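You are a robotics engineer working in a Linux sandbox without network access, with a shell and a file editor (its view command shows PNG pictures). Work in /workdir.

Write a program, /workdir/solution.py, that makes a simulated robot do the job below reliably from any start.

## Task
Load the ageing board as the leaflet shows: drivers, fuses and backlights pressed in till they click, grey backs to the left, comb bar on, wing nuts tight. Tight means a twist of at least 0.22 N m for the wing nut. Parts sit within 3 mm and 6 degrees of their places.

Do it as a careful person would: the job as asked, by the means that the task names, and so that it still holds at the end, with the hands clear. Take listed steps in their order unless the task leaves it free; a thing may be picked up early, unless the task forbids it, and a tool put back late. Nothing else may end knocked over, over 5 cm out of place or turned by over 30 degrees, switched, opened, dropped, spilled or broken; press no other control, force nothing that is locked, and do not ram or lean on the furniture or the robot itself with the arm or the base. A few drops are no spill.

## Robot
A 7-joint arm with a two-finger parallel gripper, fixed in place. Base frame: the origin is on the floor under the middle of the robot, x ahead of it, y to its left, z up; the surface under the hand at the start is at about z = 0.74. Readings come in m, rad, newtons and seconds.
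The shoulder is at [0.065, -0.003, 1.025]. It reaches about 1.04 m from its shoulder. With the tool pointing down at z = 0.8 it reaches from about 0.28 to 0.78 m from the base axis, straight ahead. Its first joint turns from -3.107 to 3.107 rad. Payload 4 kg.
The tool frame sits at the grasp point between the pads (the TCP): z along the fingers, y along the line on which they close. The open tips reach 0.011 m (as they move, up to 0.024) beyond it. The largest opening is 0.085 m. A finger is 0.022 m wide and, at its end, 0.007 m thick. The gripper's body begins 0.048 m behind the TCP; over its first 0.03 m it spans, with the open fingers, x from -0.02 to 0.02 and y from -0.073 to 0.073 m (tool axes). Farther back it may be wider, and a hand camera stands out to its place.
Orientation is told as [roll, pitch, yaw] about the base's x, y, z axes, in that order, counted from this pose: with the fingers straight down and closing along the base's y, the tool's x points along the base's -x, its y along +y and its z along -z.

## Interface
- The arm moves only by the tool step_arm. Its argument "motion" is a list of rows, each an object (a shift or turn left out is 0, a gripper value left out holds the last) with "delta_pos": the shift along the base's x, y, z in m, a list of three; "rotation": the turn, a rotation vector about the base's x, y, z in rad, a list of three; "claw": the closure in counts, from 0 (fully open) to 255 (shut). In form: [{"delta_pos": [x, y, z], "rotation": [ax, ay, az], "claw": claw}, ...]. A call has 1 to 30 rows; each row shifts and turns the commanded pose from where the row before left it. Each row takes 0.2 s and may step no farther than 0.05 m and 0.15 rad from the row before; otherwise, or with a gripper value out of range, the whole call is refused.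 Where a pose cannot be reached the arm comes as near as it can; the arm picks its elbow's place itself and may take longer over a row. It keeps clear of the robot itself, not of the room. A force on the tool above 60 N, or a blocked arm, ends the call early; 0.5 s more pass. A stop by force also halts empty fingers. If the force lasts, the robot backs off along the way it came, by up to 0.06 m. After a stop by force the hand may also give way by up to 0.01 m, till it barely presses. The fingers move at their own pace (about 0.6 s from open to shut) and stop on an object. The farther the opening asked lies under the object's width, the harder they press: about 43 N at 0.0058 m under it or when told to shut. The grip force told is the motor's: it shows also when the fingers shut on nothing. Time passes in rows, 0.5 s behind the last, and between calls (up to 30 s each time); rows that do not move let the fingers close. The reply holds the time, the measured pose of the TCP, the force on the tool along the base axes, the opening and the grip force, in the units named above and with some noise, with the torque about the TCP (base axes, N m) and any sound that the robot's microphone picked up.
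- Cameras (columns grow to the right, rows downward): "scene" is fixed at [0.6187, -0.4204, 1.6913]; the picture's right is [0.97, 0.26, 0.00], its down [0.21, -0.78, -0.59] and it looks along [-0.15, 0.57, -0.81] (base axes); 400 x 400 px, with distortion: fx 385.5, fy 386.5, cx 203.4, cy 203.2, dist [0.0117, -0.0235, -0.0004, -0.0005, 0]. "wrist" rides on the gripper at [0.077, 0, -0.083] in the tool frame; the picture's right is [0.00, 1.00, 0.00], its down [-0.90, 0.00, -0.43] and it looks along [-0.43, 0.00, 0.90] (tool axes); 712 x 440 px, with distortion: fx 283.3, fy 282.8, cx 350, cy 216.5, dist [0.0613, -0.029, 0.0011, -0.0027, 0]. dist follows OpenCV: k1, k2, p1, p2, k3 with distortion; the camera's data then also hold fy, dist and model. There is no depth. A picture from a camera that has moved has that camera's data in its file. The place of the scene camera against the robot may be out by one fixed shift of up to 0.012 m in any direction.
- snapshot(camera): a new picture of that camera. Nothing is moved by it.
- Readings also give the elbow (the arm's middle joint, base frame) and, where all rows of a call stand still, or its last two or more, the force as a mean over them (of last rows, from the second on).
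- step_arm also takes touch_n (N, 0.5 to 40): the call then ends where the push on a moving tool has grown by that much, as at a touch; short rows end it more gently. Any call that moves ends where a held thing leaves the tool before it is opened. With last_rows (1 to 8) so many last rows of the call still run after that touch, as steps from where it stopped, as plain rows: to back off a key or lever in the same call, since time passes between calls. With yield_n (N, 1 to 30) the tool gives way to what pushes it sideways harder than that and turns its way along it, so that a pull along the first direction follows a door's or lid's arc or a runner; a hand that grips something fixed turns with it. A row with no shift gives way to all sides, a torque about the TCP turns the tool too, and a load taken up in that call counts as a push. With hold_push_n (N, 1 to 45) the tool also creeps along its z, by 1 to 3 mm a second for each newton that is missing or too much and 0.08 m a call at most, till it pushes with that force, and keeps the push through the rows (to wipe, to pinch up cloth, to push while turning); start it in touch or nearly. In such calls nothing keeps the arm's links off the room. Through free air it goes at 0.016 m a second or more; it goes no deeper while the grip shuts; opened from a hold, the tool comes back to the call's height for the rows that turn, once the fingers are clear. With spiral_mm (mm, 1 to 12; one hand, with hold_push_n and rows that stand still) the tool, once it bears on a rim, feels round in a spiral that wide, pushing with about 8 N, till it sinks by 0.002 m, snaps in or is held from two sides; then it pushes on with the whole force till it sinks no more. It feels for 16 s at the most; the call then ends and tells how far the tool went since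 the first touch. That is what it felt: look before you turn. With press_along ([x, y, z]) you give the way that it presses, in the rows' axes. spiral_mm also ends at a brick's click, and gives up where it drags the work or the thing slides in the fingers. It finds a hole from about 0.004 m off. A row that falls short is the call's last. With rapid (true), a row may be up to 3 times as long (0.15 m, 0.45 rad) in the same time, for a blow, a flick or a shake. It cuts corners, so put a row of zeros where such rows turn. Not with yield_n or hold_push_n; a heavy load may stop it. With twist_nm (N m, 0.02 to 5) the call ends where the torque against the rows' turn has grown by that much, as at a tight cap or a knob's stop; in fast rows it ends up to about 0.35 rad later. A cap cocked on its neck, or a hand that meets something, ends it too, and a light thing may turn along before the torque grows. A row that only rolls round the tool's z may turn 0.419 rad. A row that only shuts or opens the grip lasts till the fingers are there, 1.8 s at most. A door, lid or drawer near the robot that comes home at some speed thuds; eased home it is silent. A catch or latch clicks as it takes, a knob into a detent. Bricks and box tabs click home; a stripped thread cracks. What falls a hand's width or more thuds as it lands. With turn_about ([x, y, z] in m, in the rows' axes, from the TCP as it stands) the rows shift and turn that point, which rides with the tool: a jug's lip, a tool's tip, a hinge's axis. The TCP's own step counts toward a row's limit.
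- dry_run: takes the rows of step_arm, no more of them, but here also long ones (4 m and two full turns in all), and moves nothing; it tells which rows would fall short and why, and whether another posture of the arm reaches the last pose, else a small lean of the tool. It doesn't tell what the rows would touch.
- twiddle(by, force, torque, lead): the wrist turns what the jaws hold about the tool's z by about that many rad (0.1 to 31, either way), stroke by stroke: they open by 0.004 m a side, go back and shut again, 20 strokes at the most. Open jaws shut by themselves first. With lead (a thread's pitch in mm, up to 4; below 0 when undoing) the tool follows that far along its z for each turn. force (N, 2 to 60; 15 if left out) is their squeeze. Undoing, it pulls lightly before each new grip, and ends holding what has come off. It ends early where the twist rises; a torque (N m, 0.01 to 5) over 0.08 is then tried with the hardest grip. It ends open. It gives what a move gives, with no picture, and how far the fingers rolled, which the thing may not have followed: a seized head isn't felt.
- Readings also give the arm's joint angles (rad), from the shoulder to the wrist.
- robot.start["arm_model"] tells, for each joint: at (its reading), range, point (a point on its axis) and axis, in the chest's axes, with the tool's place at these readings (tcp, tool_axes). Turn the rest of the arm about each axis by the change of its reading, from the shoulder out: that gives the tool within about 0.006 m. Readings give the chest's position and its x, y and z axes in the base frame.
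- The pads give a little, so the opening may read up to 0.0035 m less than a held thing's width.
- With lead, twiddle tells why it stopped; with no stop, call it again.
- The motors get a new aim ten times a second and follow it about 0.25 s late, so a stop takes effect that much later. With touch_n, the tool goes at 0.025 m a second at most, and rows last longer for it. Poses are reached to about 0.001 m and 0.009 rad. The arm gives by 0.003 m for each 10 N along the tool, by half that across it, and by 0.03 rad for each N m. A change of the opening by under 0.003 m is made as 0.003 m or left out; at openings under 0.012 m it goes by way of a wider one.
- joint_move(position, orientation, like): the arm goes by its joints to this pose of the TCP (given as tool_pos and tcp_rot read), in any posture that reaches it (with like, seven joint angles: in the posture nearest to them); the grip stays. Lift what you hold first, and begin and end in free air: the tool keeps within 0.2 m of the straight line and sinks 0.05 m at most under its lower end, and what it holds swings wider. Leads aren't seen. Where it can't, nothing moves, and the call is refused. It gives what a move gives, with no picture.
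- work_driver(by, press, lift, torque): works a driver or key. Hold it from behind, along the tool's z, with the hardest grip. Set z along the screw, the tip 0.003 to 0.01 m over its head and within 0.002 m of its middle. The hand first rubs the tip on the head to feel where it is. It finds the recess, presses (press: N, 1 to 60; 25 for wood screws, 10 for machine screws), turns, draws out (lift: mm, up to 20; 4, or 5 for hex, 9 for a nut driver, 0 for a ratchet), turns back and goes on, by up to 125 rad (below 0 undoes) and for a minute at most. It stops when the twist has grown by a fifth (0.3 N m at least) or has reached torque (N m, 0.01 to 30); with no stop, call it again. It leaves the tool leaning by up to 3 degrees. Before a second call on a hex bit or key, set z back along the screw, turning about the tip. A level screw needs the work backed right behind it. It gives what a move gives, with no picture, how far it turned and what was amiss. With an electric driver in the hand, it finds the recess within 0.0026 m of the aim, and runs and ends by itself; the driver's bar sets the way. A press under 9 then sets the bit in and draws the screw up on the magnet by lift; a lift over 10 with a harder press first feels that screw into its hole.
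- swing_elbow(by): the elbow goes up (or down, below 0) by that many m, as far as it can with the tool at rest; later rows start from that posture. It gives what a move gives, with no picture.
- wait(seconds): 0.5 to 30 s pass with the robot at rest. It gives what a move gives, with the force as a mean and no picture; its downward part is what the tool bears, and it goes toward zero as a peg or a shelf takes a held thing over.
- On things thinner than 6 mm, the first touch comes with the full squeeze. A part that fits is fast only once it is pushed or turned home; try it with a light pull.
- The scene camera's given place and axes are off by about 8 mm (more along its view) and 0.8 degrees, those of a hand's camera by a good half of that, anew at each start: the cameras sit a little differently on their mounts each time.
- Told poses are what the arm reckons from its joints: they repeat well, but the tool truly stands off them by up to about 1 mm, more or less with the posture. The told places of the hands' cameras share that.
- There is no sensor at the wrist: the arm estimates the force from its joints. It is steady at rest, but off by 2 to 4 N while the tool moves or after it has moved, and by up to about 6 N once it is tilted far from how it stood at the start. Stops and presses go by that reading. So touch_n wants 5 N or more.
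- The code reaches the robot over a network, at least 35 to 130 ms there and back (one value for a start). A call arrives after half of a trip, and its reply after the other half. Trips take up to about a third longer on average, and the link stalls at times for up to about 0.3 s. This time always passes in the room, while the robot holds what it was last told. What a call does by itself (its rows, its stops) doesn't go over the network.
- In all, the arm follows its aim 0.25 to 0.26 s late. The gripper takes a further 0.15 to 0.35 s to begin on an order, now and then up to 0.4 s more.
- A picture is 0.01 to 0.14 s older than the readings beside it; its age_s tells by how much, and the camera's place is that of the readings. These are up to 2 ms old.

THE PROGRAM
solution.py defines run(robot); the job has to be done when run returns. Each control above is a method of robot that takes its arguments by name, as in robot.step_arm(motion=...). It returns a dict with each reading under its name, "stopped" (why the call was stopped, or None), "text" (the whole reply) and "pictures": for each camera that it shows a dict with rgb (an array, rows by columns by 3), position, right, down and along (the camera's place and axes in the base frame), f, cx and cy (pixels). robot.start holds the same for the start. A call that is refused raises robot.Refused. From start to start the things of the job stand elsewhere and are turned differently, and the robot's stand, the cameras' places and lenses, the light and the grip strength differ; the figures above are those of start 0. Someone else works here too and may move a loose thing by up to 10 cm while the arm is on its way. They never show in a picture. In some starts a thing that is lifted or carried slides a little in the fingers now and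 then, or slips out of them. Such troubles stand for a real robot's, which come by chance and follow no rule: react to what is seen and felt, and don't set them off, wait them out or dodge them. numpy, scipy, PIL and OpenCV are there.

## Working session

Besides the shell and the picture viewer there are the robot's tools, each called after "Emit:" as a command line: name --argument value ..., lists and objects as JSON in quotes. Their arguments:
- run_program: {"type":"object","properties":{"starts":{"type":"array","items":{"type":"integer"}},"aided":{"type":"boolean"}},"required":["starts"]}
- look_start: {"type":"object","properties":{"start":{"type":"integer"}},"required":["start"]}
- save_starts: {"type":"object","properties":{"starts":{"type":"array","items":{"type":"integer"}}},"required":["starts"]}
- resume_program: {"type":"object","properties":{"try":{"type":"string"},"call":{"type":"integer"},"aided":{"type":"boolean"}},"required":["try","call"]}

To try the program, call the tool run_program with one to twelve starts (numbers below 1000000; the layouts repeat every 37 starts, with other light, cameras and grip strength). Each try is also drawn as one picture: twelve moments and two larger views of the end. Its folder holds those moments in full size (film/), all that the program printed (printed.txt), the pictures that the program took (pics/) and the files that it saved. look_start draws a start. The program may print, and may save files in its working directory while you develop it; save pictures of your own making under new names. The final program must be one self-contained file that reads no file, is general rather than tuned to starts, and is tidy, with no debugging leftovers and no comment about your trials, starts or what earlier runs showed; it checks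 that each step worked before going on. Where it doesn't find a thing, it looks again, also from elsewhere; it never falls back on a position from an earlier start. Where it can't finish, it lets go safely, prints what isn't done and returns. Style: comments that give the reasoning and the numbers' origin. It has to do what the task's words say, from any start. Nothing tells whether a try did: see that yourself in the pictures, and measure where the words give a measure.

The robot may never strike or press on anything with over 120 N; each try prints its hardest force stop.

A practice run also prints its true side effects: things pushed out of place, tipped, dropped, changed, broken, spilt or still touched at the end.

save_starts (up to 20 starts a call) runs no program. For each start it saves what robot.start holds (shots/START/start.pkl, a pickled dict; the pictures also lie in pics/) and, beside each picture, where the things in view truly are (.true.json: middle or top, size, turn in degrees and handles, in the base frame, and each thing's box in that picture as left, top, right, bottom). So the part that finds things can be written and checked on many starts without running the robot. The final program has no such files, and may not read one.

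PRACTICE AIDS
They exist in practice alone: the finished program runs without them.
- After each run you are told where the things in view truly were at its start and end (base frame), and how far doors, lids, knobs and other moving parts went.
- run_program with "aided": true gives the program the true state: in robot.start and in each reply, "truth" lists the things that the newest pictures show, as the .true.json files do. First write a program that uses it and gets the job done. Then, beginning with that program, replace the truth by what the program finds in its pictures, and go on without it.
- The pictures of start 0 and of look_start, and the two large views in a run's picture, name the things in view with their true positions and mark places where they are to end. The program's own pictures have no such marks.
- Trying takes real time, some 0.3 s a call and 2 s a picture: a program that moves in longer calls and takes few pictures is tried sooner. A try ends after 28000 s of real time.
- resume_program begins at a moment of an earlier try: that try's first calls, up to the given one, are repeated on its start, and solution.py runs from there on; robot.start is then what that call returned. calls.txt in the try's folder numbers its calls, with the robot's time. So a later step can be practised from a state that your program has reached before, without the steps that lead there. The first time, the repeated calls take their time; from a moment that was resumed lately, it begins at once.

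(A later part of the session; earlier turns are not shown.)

```bash
cd /workdir && ls src exp runs && cat runs/009_start6/printed.txt | cut -c1-220
```

```text
exp:
ba.py
dbg.py
dev.py
e2.py
e3.py
e4.py
e5.py
lib0.py
rect.py

runs:
002_start6
004_start6
005_start6
006_start6
007_start6
008_start6
009_start6

src:
10_geom.py
20_fit.py
30_arm.py
  join t=6.5 p=[287.7, -402.5, 885.5] r=[0.002, -0.004, 1.707] F=[0.5, 0.3, 2.6] T=-0.05 w=85.3 g=0 q [-1.0, 0.5, 0.0, 1.7, -0.0, 0.9, -0.4]  
  step t=8.2 p=[288.3, -402.4, 786.2] r=[-0.002, 0.005, 1.724] F=[-1.4, -1.1, 0.8] T=0.05 w=39.5 g=0 q   
  step{'touch_n': 6} t=9.7 p=[288.3, -402.6, 766.6] r=[-0.001, 0.005, 1.715] F=[-1.1, -1.9, 0.5] T=-0.02 w=39.5 g=0 q   
  step t=11.1 p=[288.3, -402.5, 766.4] r=[-0.001, 0.005, 1.715] F=[-1.1, -1.9, 0.4] T=-0.03 w=23.9 g=43 q   
  step t=13.8 p=[310.4, -399.7, 796.2] r=[-0.004, 0.005, 0.44] F=[0.0, -1.6, 1.1] T=-0.08 w=23.9 g=43 q   
  step{'touch_n': 6} t=15.7 p=[309.8, -400.3, 766.3] r=[-0.002, 0.005, 0.443] F=[-1.2, -1.2, 5.9] T=0.0 w=23.9 g=43 q   
  step t=17.5 p=[309.8, -400.2, 766.3] r=[-0.003, 0.005, 0.443] F=[-0.3, -2.4, 0.6] T=-0.01 w=39.5 g=0 q   
  step t=18.8 p=[309.5, -400.7, 886.5] r=[-0.006, 0.005, 0.444] F=[-1.0, 1.2, -0.6] T=-0.08 w=39.5 g=0 q   
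  want q [-1.61  0.85 -0.08  1.61 -0.83  1.3   2.47]
  step t=24.3 p=[297.7, -404.8, 883.1] r=[0.007, 0.965, -2.702] F=[-0.2, -0.7, -2.6] T=0.1 w=39.5 g=0 q   
  got q [-2.19  1.57 -1.63  1.59  0.69  1.17  1.19]
  step t=25.3 p=[297.7, -406.3, 793.6] r=[0.003, 0.963, -2.707] F=[0.7, -0.6, -2.4] T=0.21 w=39.5 g=0 q   
snap 0 pre
  step{'touch_n': 6} t=27.3 p=[297.5, -405.7, 763.1] r=[0.002, 0.961, -2.698] F=[-0.3, -0.6, -1.8] T=0.05 w=39.5 g=0 q   
  step t=28.9 p=[297.5, -405.8, 763.1] r=[0.002, 0.961, -2.698] F=[-0.5, -0.6, -1.9] T=0.05 w=23.9 g=43 q   
  step t=30.4 p=[297.0, -406.1, 913.8] r=[0.003, 0.958, -2.702] F=[-1.8, -0.1, -3.0] T=-0.1 w=23.9 g=44 q   
  want q [-1.15  0.68 -0.1   1.51 -0.7   0.77 -1.59]
  step t=36.6 p=[478.7, -459.4, 918.7] r=[-0.01, -0.615, 0.005] F=[-1.5, -0.6, -0.8] T=0.05 w=23.9 g=44 q   
  got q [-1.43  0.76 -0.59  1.51 -0.21  0.64 -1.95]
snap 1 over
  step t=38.2 p=[479.7, -459.2, 809.9] r=[-0.011, -0.613, 0.009] F=[-0.1, -1.8, -0.4] T=0.17 w=23.9 g=44 q   
  step t=39.5 p=[479.6, -459.9, 789.9] r=[-0.011, -0.613, 0.009] F=[-0.3, -0.8, -1.8] T=0.05 w=23.9 g=44 q   
snap 2 hover
   TRUTH {'name': 'white driver block', 'centre': [0.496, -0.46, 0.772], 'yaw': 90.0, 'tilt': 1, 'foot_top_z': [0.757, 0.787]}
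snap 3 s
  step{'touch_n': 6} t=41.7 p=[479.5, -459.8, 779.0] r=[0.0, -0.609, 0.003] F=[-0.3, -0.6, 0.4] T=0.03 w=23.9 g=44 q  ["stopped in row 5: the force on the tool changed by as much as was asked; the commanded pose now lies
snap 4 in
   TRUTH {'name': 'white driver block', 'centre': [0.496, -0.46, 0.761], 'yaw': 90.0, 'tilt': 0, 'foot_top_z': [0.746, 0.776]}
[ 479.7  -460.03  778.78]
  step t=43.3 p=[479.6, -459.8, 779.0] r=[0.0, -0.609, 0.003] F=[0.0, -0.3, -0.2] T=0.01 w=39.5 g=0 q   
  step t=44.1 p=[456.8, -458.4, 812.2] r=[-0.004, -0.607, 0.003] F=[-1.1, 0.1, -2.4] T=0.01 w=39.5 g=0 q   
snap 5 rel
   TRUTH {'name': 'white driver block', 'centre': [0.496, -0.46, 0.761], 'yaw': 90.0, 'tilt': 0, 'foot_top_z': [0.746, 0.776]}
  step t=45.5 p=[456.7, -459.5, 912.4] r=[-0.004, -0.607, 0.003] F=[0.0, -0.2, 0.0] T=-0.05 w=39.5 g=0 q   
  want q [-0.81  0.89  0.02  0.92 -0.01  1.33 -0.75]
  step t=48.8 p=[496.1, -459.4, 904.9] r=[0.004, 0.0, 1.573] F=[0.0, -0.8, -1.3] T=-0.01 w=39.5 g=0 q   
  got q [-1.02  0.96 -0.56  0.9   0.46  1.39 -0.99]
  step t=49.8 p=[496.3, -459.9, 814.0] r=[-0.006, -0.003, 1.571] F=[-1.0, -1.8, -0.6] T=-0.09 w=25.5 g=0 q   
snap 6 pre2
   TRUTH {'name': 'white driver block', 'centre': [0.496, -0.46, 0.761], 'yaw': 90.0, 'tilt': 0, 'foot_top_z': [0.746, 0.776]}
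  step{'touch_n': 6} t=51.8 p=[496.0, -459.6, 783.8] r=[-0.006, -0.005, 1.571] F=[-2.1, -2.2, 0.6] T=0.01 w=25.5 g=0 q   
  step t=53.2 p=[495.8, -459.7, 783.8] r=[0.002, 0.0, 1.571] F=[-3.1, -3.0, 1.2] T=-0.03 w=14.0 g=44 q   
  step t=54.5 p=[496.0, -460.0, 924.5] r=[0.003, 0.0, 1.571] F=[-1.4, -2.5, 1.3] T=-0.08 w=14.0 g=43 q   
snap 7 lift2
  want q [-0.02  0.35 -0.01  1.87  0.    0.93 -1.56]
  step t=57.5 p=[452.6, -4.3, 921.6] r=[0.0, 0.005, 1.569] F=[-2.3, -2.3, -0.3] T=0.05 w=14.0 g=44 q   
  got q [-0.52  0.44 -0.69  1.86  0.34  0.97 -1.9 ]
  step t=58.8 p=[451.7, -3.7, 812.7] r=[0.0, 0.004, 1.571] F=[-1.0, -1.2, 0.8] T=-0.09 w=14.0 g=44 q   
snap 8 hover2
   TRUTH {'name': 'white driver block', 'centre': [0.452, -0.004, 0.79], 'yaw': 90.0, 'tilt': 0, 'foot_top_z': [0.775, 0.805]}
[453.1  -4.7 801.4]
  step{'touch_n': 6} t=60.9 p=[452.3, -4.5, 802.6] r=[0.0, 0.004, 1.571] F=[-1.0, -0.3, 1.7] T=0.02 w=14.0 g=43 q  ["stopped in row 6: the force on the tool changed by as much as was asked; the commanded pose now lies on
snap 9 in
   TRUTH {'name': 'white driver block', 'centre': [0.452, -0.004, 0.78], 'yaw': 90.0, 'tilt': 0, 'foot_top_z': [0.765, 0.795]}
  step{'hold_push_n': 10} t=62.6 p=[452.4, -4.4, 802.4] r=[0.002, 0.005, 1.571] F=[-3.8, -0.8, 9.2] T=0.04 w=14.0 g=44 q   
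  step{'hold_push_n': 18} t=64.3 p=[452.2, -4.9, 801.4] r=[0.002, 0.002, 1.571] F=[-5.9, -1.5, 18.1] T=0.06 w=14.0 g=44 q  ['heard: snap'] ['heard']
  step{'hold_push_n': 26} t=65.9 p=[452.2, -4.9, 801.4] r=[0.002, 0.003, 1.569] F=[-7.4, -1.5, 25.3] T=0.01 w=14.0 g=44 q   
  step{'hold_push_n': 34} t=67.6 p=[452.2, -4.8, 801.4] r=[0.0, 0.005, 1.569] F=[-8.9, -1.5, 32.4] T=-0.01 w=14.0 g=44 q   
  step{'hold_push_n': 42} t=69.2 p=[452.1, -4.8, 801.4] r=[-0.002, 0.007, 1.571] F=[-11.4, -1.4, 41.8] T=0.03 w=14.0 g=44 q   
snap 10 pressed
   TRUTH {'name': 'white driver block', 'centre': [0.452, -0.005, 0.779], 'yaw': 90.0, 'tilt': 0, 'foot_top_z': [0.764, 0.794]}
  step t=70.6 p=[452.1, -4.7, 801.3] r=[-0.002, 0.007, 1.571] F=[-11.5, -1.3, 41.4] T=0.03 w=14.0 g=44 q   
  step t=72.1 p=[452.2, -4.8, 801.3] r=[0.0, 0.005, 1.569] F=[-10.0, -1.5, 32.7] T=-0.02 w=14.0 g=44 q   
  step t=73.5 p=[452.2, -4.9, 801.3] r=[0.0, 0.003, 1.569] F=[-8.4, -1.3, 23.6] T=0.0 w=14.0 g=44 q   
  step t=75.0 p=[452.2, -4.9, 801.3] r=[0.0, 0.002, 1.57] F=[-6.1, -1.2, 14.2] T=0.0 w=14.0 g=44 q   
  step t=77.2 p=[452.1, -4.9, 801.3] r=[0.0, 0.002, 1.57] F=[-0.7, -0.3, 0.8] T=0.0 w=25.5 g=0 q   
  step t=78.0 p=[452.8, -4.3, 836.2] r=[-0.002, 0.003, 1.571] F=[0.6, -0.5, 0.8] T=-0.03 w=25.5 g=0 q   
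snap 11 done
   TRUTH {'name': 'white driver block', 'centre': [0.452, -0.005, 0.779], 'yaw': 90.0, 'tilt': 0, 'foot_top_z': [0.764, 0.794]}
  step t=79.2 p=[453.2, -4.1, 926.3] r=[-0.003, 0.004, 1.569] F=[0.4, -0.2, 0.3] T=-0.04 w=25.5 g=0 q   
  want q [-0.87  0.78  0.02  1.05 -0.01  1.31 -0.69]
  step t=82.1 p=[446.8, -459.8, 931.7] r=[0.002, -0.009, 1.571] F=[-1.6, -2.0, -1.0] T=-0.04 w=17.7 g=0 q   
  got q [-1.11  0.85 -0.55  1.02  0.41  1.37 -0.93]
  step t=83.4 p=[446.4, -459.9, 812.2] r=[0.002, -0.003, 1.571] F=[0.1, -3.0, 0.6] T=-0.04 w=17.7 g=0 q   
snap 12 fpre
  step{'touch_n': 6} t=85.4 p=[446.8, -459.8, 781.5] r=[0.002, -0.003, 1.571] F=[-1.4, -2.0, 2.3] T=-0.02 w=17.7 g=0 q   
  step t=86.8 p=[446.1, -460.0, 782.2] r=[0.003, -0.003, 1.571] F=[-3.3, -1.8, 2.9] T=-0.07 w=5.2 g=41 q   
snap 13 fgrip
  step t=88.4 p=[446.1, -459.0, 931.6] r=[0.002, -0.005, 1.573] F=[-0.9, -3.2, 0.4] T=-0.07 w=5.2 g=42 q   
snap 14 flift
   TRUTH {'name': 'purple fuse', 'centre': [0.445, -0.405, 0.757], 'yaw': -90.0, 'tilt': 8, 'foot_top_z': [0.747, 0.767]}
   TRUTH {'name': 'purple fuse', 'centre': [0.446, -0.459, 0.907], 'yaw': -90.0, 'tilt': 2, 'foot_top_z': [0.897, 0.917]}
  want q [-0.11  0.36 -0.01  1.87 -0.    0.92 -1.46]
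  step t=92.0 p=[454.2, -41.3, 918.9] r=[0.002, -0.005, 1.571] F=[1.0, -1.5, 0.4] T=-0.11 w=5.2 g=41 q   
  got q [-0.59  0.44 -0.66  1.85  0.32  0.96 -1.78]
  step t=93.2 p=[454.0, -41.1, 809.8] r=[0.0, -0.005, 1.571] F=[-1.6, -2.1, 0.6] T=-0.05 w=5.2 g=41 q   
snap 15 fhover
   TRUTH {'name': 'purple fuse', 'centre': [0.454, -0.041, 0.785], 'yaw': -90.0, 'tilt': 2, 'foot_top_z': [0.775, 0.795]}
[453.4 -41.  798.8]
  step{'touch_n': 6} t=94.9 p=[452.9, -41.8, 805.0] r=[0.002, -0.003, 1.571] F=[-1.0, -2.2, 1.4] T=0.03 w=5.2 g=41 q  ["stopped in row 4: the force on the tool changed by as much as was asked; the commanded pose now lies
snap 16 in
   TRUTH {'name': 'purple fuse', 'centre': [0.452, -0.042, 0.78], 'yaw': -90.0, 'tilt': 2, 'foot_top_z': [0.77, 0.79]}
  step{'hold_push_n': 10} t=96.7 p=[453.0, -41.7, 804.6] r=[0.005, -0.001, 1.571] F=[-4.7, -2.8, 10.4] T=0.02 w=5.2 g=41 q   
  step{'hold_push_n': 18} t=98.3 p=[453.1, -41.1, 803.7] r=[0.005, -0.001, 1.572] F=[-6.8, -1.6, 17.3] T=0.02 w=5.2 g=41 q   
  step{'hold_push_n': 26} t=100.0 p=[452.7, -41.0, 799.5] r=[0.004, -0.005, 1.572] F=[-8.7, -1.1, 25.8] T=0.02 w=5.2 g=41 q  ['heard: snap'] ['heard']
  step{'hold_push_n': 34} t=101.6 p=[452.7, -41.0, 799.5] r=[0.004, -0.003, 1.572] F=[-10.9, -1.0, 35.1] T=0.01 w=5.2 g=40 q   
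  step{'hold_push_n': 42} t=103.2 p=[452.7, -40.8, 798.8] r=[0.002, -0.002, 1.572] F=[-12.8, -0.5, 41.4] T=-0.02 w=5.2 g=41 q   
snap 17 pressed
   TRUTH {'name': 'purple fuse', 'centre': [0.452, -0.041, 0.775], 'yaw': -90.0, 'tilt': 2, 'foot_top_z': [0.765, 0.785]}
  step t=104.7 p=[452.7, -40.8, 798.8] r=[0.002, -0.002, 1.572] F=[-12.8, -0.6, 41.3] T=-0.02 w=5.2 g=42 q   
  step t=106.1 p=[452.7, -40.8, 798.8] r=[0.004, -0.002, 1.572] F=[-11.0, -0.2, 31.7] T=0.0 w=5.2 g=42 q   
  step t=107.5 p=[452.7, -40.8, 798.8] r=[0.004, -0.002, 1.572] F=[-9.5, -0.1, 24.9] T=0.0 w=5.2 g=42 q   
  step t=109.0 p=[452.7, -40.8, 798.8] r=[0.004, -0.002, 1.571] F=[-7.3, -0.2, 15.6] T=0.0 w=5.2 g=41 q   
  step t=111.6 p=[452.8, -39.8, 798.9] r=[0.002, -0.004, 1.571] F=[-1.1, -1.2, -0.4] T=0.02 w=17.9 g=0 q   
  step t=112.4 p=[453.5, -41.0, 833.5] r=[0.0, -0.002, 1.571] F=[-1.9, -2.1, -1.2] T=0.04 w=17.9 g=0 q   
snap 18 fdone
   TRUTH {'name': 'purple fuse', 'centre': [0.452, -0.041, 0.775], 'yaw': -90.0, 'tilt': 1, 'foot_top_z': [0.765, 0.785]}
  step t=113.8 p=[453.4, -40.3, 943.9] r=[-0.002, -0.001, 1.571] F=[1.1, -2.7, 0.4] T=-0.07 w=17.9 g=0 q   
  want q [ 0.42  0.25 -0.01  1.88  0.    1.01 -2.01]
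  step t=115.6 p=[394.7, 155.8, 956.6] r=[0.0, -0.001, 1.571] F=[-1.6, -1.6, 0.8] T=0.0 w=49.9 g=0 q   
  got q [-0.12  0.33 -0.71  1.87  0.24  1.04 -2.26]
  step t=116.7 p=[394.4, 155.5, 866.9] r=[0.01, 0.0, 1.571] F=[0.8, -0.8, 2.0] T=0.05 w=49.9 g=0 q   
  step{'touch_n': 6} t=118.5 p=[394.6, 155.5, 837.3] r=[0.009, 0.0, 1.571] F=[0.1, -1.7, -0.8] T=-0.07 w=49.9 g=0 q   
  step t=120.4 p=[395.3, 155.7, 837.3] r=[0.002, -0.007, 1.571] F=[-0.2, 0.2, -1.0] T=-0.06 w=38.0 g=44 q   
  step t=121.6 p=[394.7, 154.6, 897.6] r=[0.002, -0.002, 1.571] F=[0.6, -0.4, 0.2] T=-0.05 w=38.0 g=44 q   
snap 19 face
snap 20 s
  step{'touch_n': 6} t=124.9 p=[395.1, 155.6, 839.5] r=[0.002, -0.002, 1.573] F=[-0.6, -0.9, 1.5] T=-0.01 w=38.0 g=44 q   
  step t=126.1 p=[394.7, 155.4, 840.0] r=[0.002, -0.004, 1.571] F=[-0.1, -1.2, 1.6] T=-0.08 w=49.7 g=0 q   
  step t=127.1 p=[394.3, 154.5, 897.3] r=[0.0, -0.004, 1.571] F=[-0.4, -1.6, -0.5] T=-0.15 w=49.7 g=0 q   
```

```bash
cd /workdir && cat src/10_geom.py src/20_fit.py
```

```text
import cv2
import numpy as np
from scipy.optimize import least_squares
from scipy.spatial.transform import Rotation

MM = 1e-3
DEG = np.pi / 180
EX, EY, UP = np.eye(3)


# ---------------------------------------------------------------- geometry

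def turn(vector):
    """The rotation matrix of a rotation vector."""
    return cv2.Rodrigues(np.asarray(vector, float))[0]


def turn_between(a, b):
    """The rotation vector (base axes) that takes orientation a to orientation b."""
    return Rotation.from_matrix(b @ a.T).as_rotvec()


def unit(v):
    return np.asarray(v, float) / (np.linalg.norm(v) + 1e-12)


def level(v):
    """The horizontal unit vector under v."""
    return unit([v[0], v[1], 0.0])


def heading(angle):
    return np.array([np.cos(angle), np.sin(angle), 0.0])


def bearing(v):
    return float(np.arctan2(v[1], v[0]))


def wrap(angle, period=2 * np.pi):
    return (angle + period / 2) % period - period / 2


class Pose:
    """A rigid frame: origin p and axes R (columns). pose(x) maps points out of the frame."""

    def __init__(self, p=(0, 0, 0), R=np.eye(3)):
        self.p, self.R = np.array(p, float), np.array(R, float)

    def __call__(self, points):
        return np.asarray(points, float) @ self.R.T + self.p

    def __matmul__(self, other):
        return Pose(self(other.p), self.R @ other.R)

    def inv(self):
        return Pose(-self.R.T @ self.p, self.R.T)

    def shifted(self, d):
        return Pose(self.p + d, self.R)

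    def nudged(self, x):
        """Shifted by x[:3] and turned by x[3:6] about its origin, both in the outer axes."""
        return Pose(self.p + x[:3], turn(x[3:6]) @ self.R)

    def turned(self, vector, about):
        R = turn(vector)
        return Pose(about + R @ (self.p - about), R @ self.R)

    @property
    def x(self):
        return self.R[:, 0]

    @property
    def y(self):
        return self.R[:, 1]

    @property
    def z(self):
        return self.R[:, 2]


def flat_pose(p, yaw):
    return Pose(p, turn(UP * yaw))


def box(xs, ys, zs):
    """The corners of a box whose limits are given in mm."""
    return np.array([[x, y, z] for x in xs for y in ys for z in zs], float) * MM


def rod(x, y, zs, radius, sides=20):
    """The corners of an upright prism that stands for a cylinder (mm)."""
    a = np.arange(sides) * 2 * np.pi / sides
    return np.array([[x + radius * np.cos(t), y + radius * np.sin(t), z] for z in zs for t in a]) * MM


# ---------------------------------------------------------------- pictures and model fitting

class View:
    """One picture with its camera. `told` is the camera's pose as the robot gives it."""

    def __init__(self, picture, mount=Pose()):
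        self.rgb = np.asarray(picture["rgb"], np.float32)[:, :, :3]
        self.soft = cv2.GaussianBlur(self.rgb, (0, 0), 0.6)
        axes = np.column_stack([picture["right"], picture["down"], picture["along"]])
        self.told = Pose(picture["position"], Rotation.from_matrix(axes).as_matrix())
        self.pose = self.told @ mount
        self.f = np.array([picture["f"], picture.get("fy", picture["f"])], float)
        self.c = np.array([picture["cx"], picture["cy"]], float)
        self.dist = np.array(picture.get("dist", np.zeros(5)), float)
        self.hidden = np.zeros(self.rgb.shape[:2], bool)

    def lens(self, points):
        """Pixels of points in the camera's frame (OpenCV's lens model)."""
        depth = np.maximum(points[..., 2], 1e-3)
        a, b = np.clip(points[..., 0] / depth, -2, 2), np.clip(points[..., 1] / depth, -2, 2)
        r = np.minimum(a * a + b * b, 2.6)      # beyond the picture's corners the polynomial folds back
        k1, k2, p1, p2, k3 = self.dist
        g = 1 + r * (k1 + r * (k2 + r * k3))
        return np.stack([a * g + 2 * p1 * a * b + p2 * (r + 2 * a * a),
                         b * g + 2 * p2 * a * b + p1 * (r + 2 * b * b)], -1) * self.f + self.c

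    def pixels(self, points):
        return self.lens(self.pose.inv()(points))

    def sees(self, px, margin=2):
        h, w = self.hidden.shape
        col, row = np.rint(px[..., 0]).astype(int), np.rint(px[..., 1]).astype(int)
        inside = (col >= margin) & (col < w - margin) & (row >= margin) & (row < h - margin)
        return inside & ~self.hidden[np.clip(row, 0, h - 1), np.clip(col, 0, w - 1)]

    def sample(self, px, image=None):
        px = np.asarray(px, np.float32)
        flat = px.reshape(-1, px.shape[-2], 2) if px.ndim > 1 else px.reshape(1, 1, 2)
        out = cv2.remap(self.soft if image is None else image, flat[..., 0], flat[..., 1],
                        cv2.INTER_LINEAR, borderMode=cv2.BORDER_REPLICATE)
        return out.reshape(px.shape[:-1] + out.shape[2:])

    def rays(self, px):
        K = np.array([[self.f[0], 0, self.c[0]], [0, self.f[1], self.c[1]], [0, 0, 1]])
        n = cv2.undistortPoints(np.asarray(px, float).reshape(-1, 1, 2), K, self.dist)[:, 0]
        return np.column_stack([n, np.ones(len(n))]) @ self.pose.R.T

    def on_plane(self, px, z):
        d = self.rays(px)
        return self.pose.p + d * ((z - self.pose.p[2]) / np.minimum(d[:, 2], -1e-3))[:, None]


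# What tells a solid from its surroundings: weights on red, green and blue whose sum is
# higher inside. ANY takes whatever change of colour is the strongest.
BRIGHT, DARK = np.array([0.4, 0.3, 0.3]), np.array([-0.25, -0.5, -0.25])
GREENER, REDDER, BLUER = np.array([-0.5, 1, -0.5]), np.array([1.0, -1, 0]), np.array([-0.3, -0.7, 1])
ANY = np.zeros(3)


class Model:
    """A thing as a list of convex solids (corners, contrast, role).

    Roles: "solid" shows its outline and hides the outlines of other solids, "face" is a flat
    mark that hides nothing, "line" is a thin bright loop, and "screen" only hides.
    """

    def __init__(self, solids):
        self.corners = np.vstack([s[0] for s in solids])
        ends = np.cumsum([len(s[0]) for s in solids])
        self.solids = [(np.arange(e - len(s[0]), e), s[1], s[2]) for s, e in zip(solids, ends)]


def outline(view, model, seen, spacing):
    """Points on the model's outline as (corner, next corner, share, solid); `seen` are the
    model's corners in the camera's frame."""
    flat = (seen[:, :2] / np.maximum(seen[:, 2:], 1e-3) * view.f).astype(np.float32)
    hulls = [ids[cv2.convexHull(flat[ids], returnPoints=False)[:, 0]] if seen[ids, 2].min() > 0.02 else None
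             for ids, _, _ in model.solids]
    rows = []
    for k, hull in enumerate(hulls):
        if hull is None or model.solids[k][2] == "screen":
            continue
        after = np.roll(hull, -1)
        lengths = np.linalg.norm(flat[after] - flat[hull], axis=1)
        ends = np.cumsum(lengths)
        at = np.arange(spacing / 2, min(ends[-1], 6000), spacing)
        side = np.searchsorted(ends, at)
        share = 1 - (ends[side] - at) / np.maximum(lengths[side], 1e-6)
        # Blur rounds a sharp corner, so points within 1.5 px of one are left out.
        keep = (np.minimum(share, 1 - share) * lengths[side] > 1.5) | (len(hull) > 9)
        rows.append(np.column_stack([hull[side], after[side], share, np.full(len(at), k)])[keep])
    rows = np.vstack(rows) if rows else np.zeros((0, 4))
    i, j, t, owner = rows[:, 0].astype(int), rows[:, 1].astype(int), rows[:, 2:3], rows[:, 3].astype(int)
    points = seen[i] * (1 - t) + seen[j] * t
    spots = points[:, :2] / points[:, 2:] * view.f
    keep = np.ones(len(t), bool)
    for k, hull in enumerate(hulls):
        if hull is not None and model.solids[k][2] in ("solid", "screen") and len(hull) > 2:
            a = flat[hull]
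            d = np.roll(a, -1, axis=0) - a
            out = np.column_stack([d[:, 1], -d[:, 0]]) / (np.linalg.norm(d, axis=1, keepdims=True) + 1e-9)
            keep &= (owner == k) | ((spots @ out.T - (a * out).sum(1)).max(1) > 1.0)
    return i[keep], j[keep], t[keep], owner[keep]


def find_edges(view, model, seen, reach, spacing, least):
    """Looks up to `reach` px across the outline for the edge that belongs there.

    Returns the outline points where one of at least `least` grey levels per px was found, with
    their normals and the edges' pixels, and the number of outline points in view.
    """
    i, j, t, owner = outline(view, model, seen, spacing)
    points = seen[i] * (1 - t) + seen[j] * t
    px = view.lens(points)
    along = view.lens(points + 1e-3 * (seen[j] - seen[i])) - px
    along /= np.linalg.norm(along, axis=1, keepdims=True) + 1e-12
    normal = np.column_stack([along[:, 1], -along[:, 0]])
    ok = view.sees(px + 2 * normal) & view.sees(px - 2 * normal)
    i, j, t, owner, px, along, normal = (a[ok] for a in (i, j, t, owner, px, along, normal))
    if not len(px):
        return (i, j, t, normal, px), 0
    steps = np.arange(-reach - 2, reach + 2.01, 0.5)
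    across = px[:, None] + steps[None, :, None] * normal[:, None]
    colour = np.mean([view.sample(across + s * along[:, None]) for s in (-1, 0, 1)], axis=0)
    weights = np.array([s[1] for s in model.solids])[owner]
    is_line = np.array([s[2] == "line" for s in model.solids])[owner]
    drop = (colour[:, 2:-6] + colour[:, 3:-5] - colour[:, 5:-3] - colour[:, 6:-2]) / 3
    ridge = colour[:, 4:-4] - (colour[:, 1:-7] + colour[:, 7:-1]) / 2
    score = np.einsum("nsc,nc->ns", np.where(is_line[:, None, None], ridge, drop), weights)
    score = np.where(weights.any(1)[:, None], score, np.linalg.norm(drop, axis=2) / np.sqrt(2))
    steps = steps[4:-4]
    peak = np.zeros_like(score)
    peak[:, 1:-1] = score[:, 1:-1] * ((score[:, 1:-1] >= score[:, :-2]) & (score[:, 1:-1] > score[:, 2:]))
    best = np.clip(np.argmax(peak * (1 - 0.5 * (steps / reach) ** 2), axis=1), 1, len(steps) - 2)
    n = np.arange(len(px))
    before, top, after = score[n, best - 1], score[n, best], score[n, best + 1]
    offset = steps[best] + 0.25 * np.clip((before - after) / np.minimum(before - 2 * top + after, -1e-6), -1, 1)
    edge = px + offset[:, None] * normal
    ok = (peak[n, best] > least) & view.sees(edge + 2 * normal) & view.sees(edge - 2 * normal)
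    return (i[ok], j[ok], t[ok], normal[ok], edge[ok]), len(px)


def fit(views, model, place, sigma, reaches, start=None, spacing=4.0, least=4.0):
    """Fits the numbers x of place(x, k), the model's corners as camera k sees them, to the edges.

    sigma is how far each number is expected to lie from 0. Returns x and the share of the
    visible outline that ends within 1 px of an edge.
    """
    sigma = np.asarray(sigma, float)
    x = np.zeros(len(sigma)) if start is None else np.array(start, float)
    share = 0.0
    for reach in reaches:
        found = [find_edges(v, model, place(x, k), reach, spacing, least) for k, v in enumerate(views)]

        def misses(x):
            parts = []
            for k, ((i, j, t, normal, edge), _) in enumerate(found):
                seen = place(x, k)
                parts.append(((views[k].lens(seen[i] * (1 - t) + seen[j] * t) - edge) * normal).sum(1))
            return np.concatenate(parts)

        miss = misses(x)
        if len(miss) < 6:
            return x, 0.0
        slope = np.column_stack([(misses(x + d) - miss) / 0.01 for d in np.diag(sigma * 0.01)])
        step = np.zeros(len(x))
        for scale in np.geomspace(reach / 2, max(reach / 8, 0.4), 6):
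            # Cauchy weights drop edges that belong to something else. Neighbouring points
            # share their errors, so each counts as if good to 1 px only.
            weight = 1 / (1 + ((miss + slope @ step) / scale) ** 2)
            step = -np.linalg.solve(slope.T @ (slope * weight[:, None]) + np.eye(len(x)),
                                    slope.T @ (miss * weight) + x / sigma)
        x = x + step * sigma
        share = (np.abs(miss + slope @ step) < 1).sum() / max(sum(n for _, n in found), 1)
    return x, share


def fit_pose(views, model, guess, sigma, reaches, **options):
    """Fits a rigid model's pose; sigma holds three shifts and three turns in the base axes."""
    eyes = [v.pose.inv() for v in views]
    x, share = fit(views, model, lambda x, k: (eyes[k] @ guess.nudged(x))(model.corners),
                   sigma, reaches, **options)
    return guess.nudged(x), share
```

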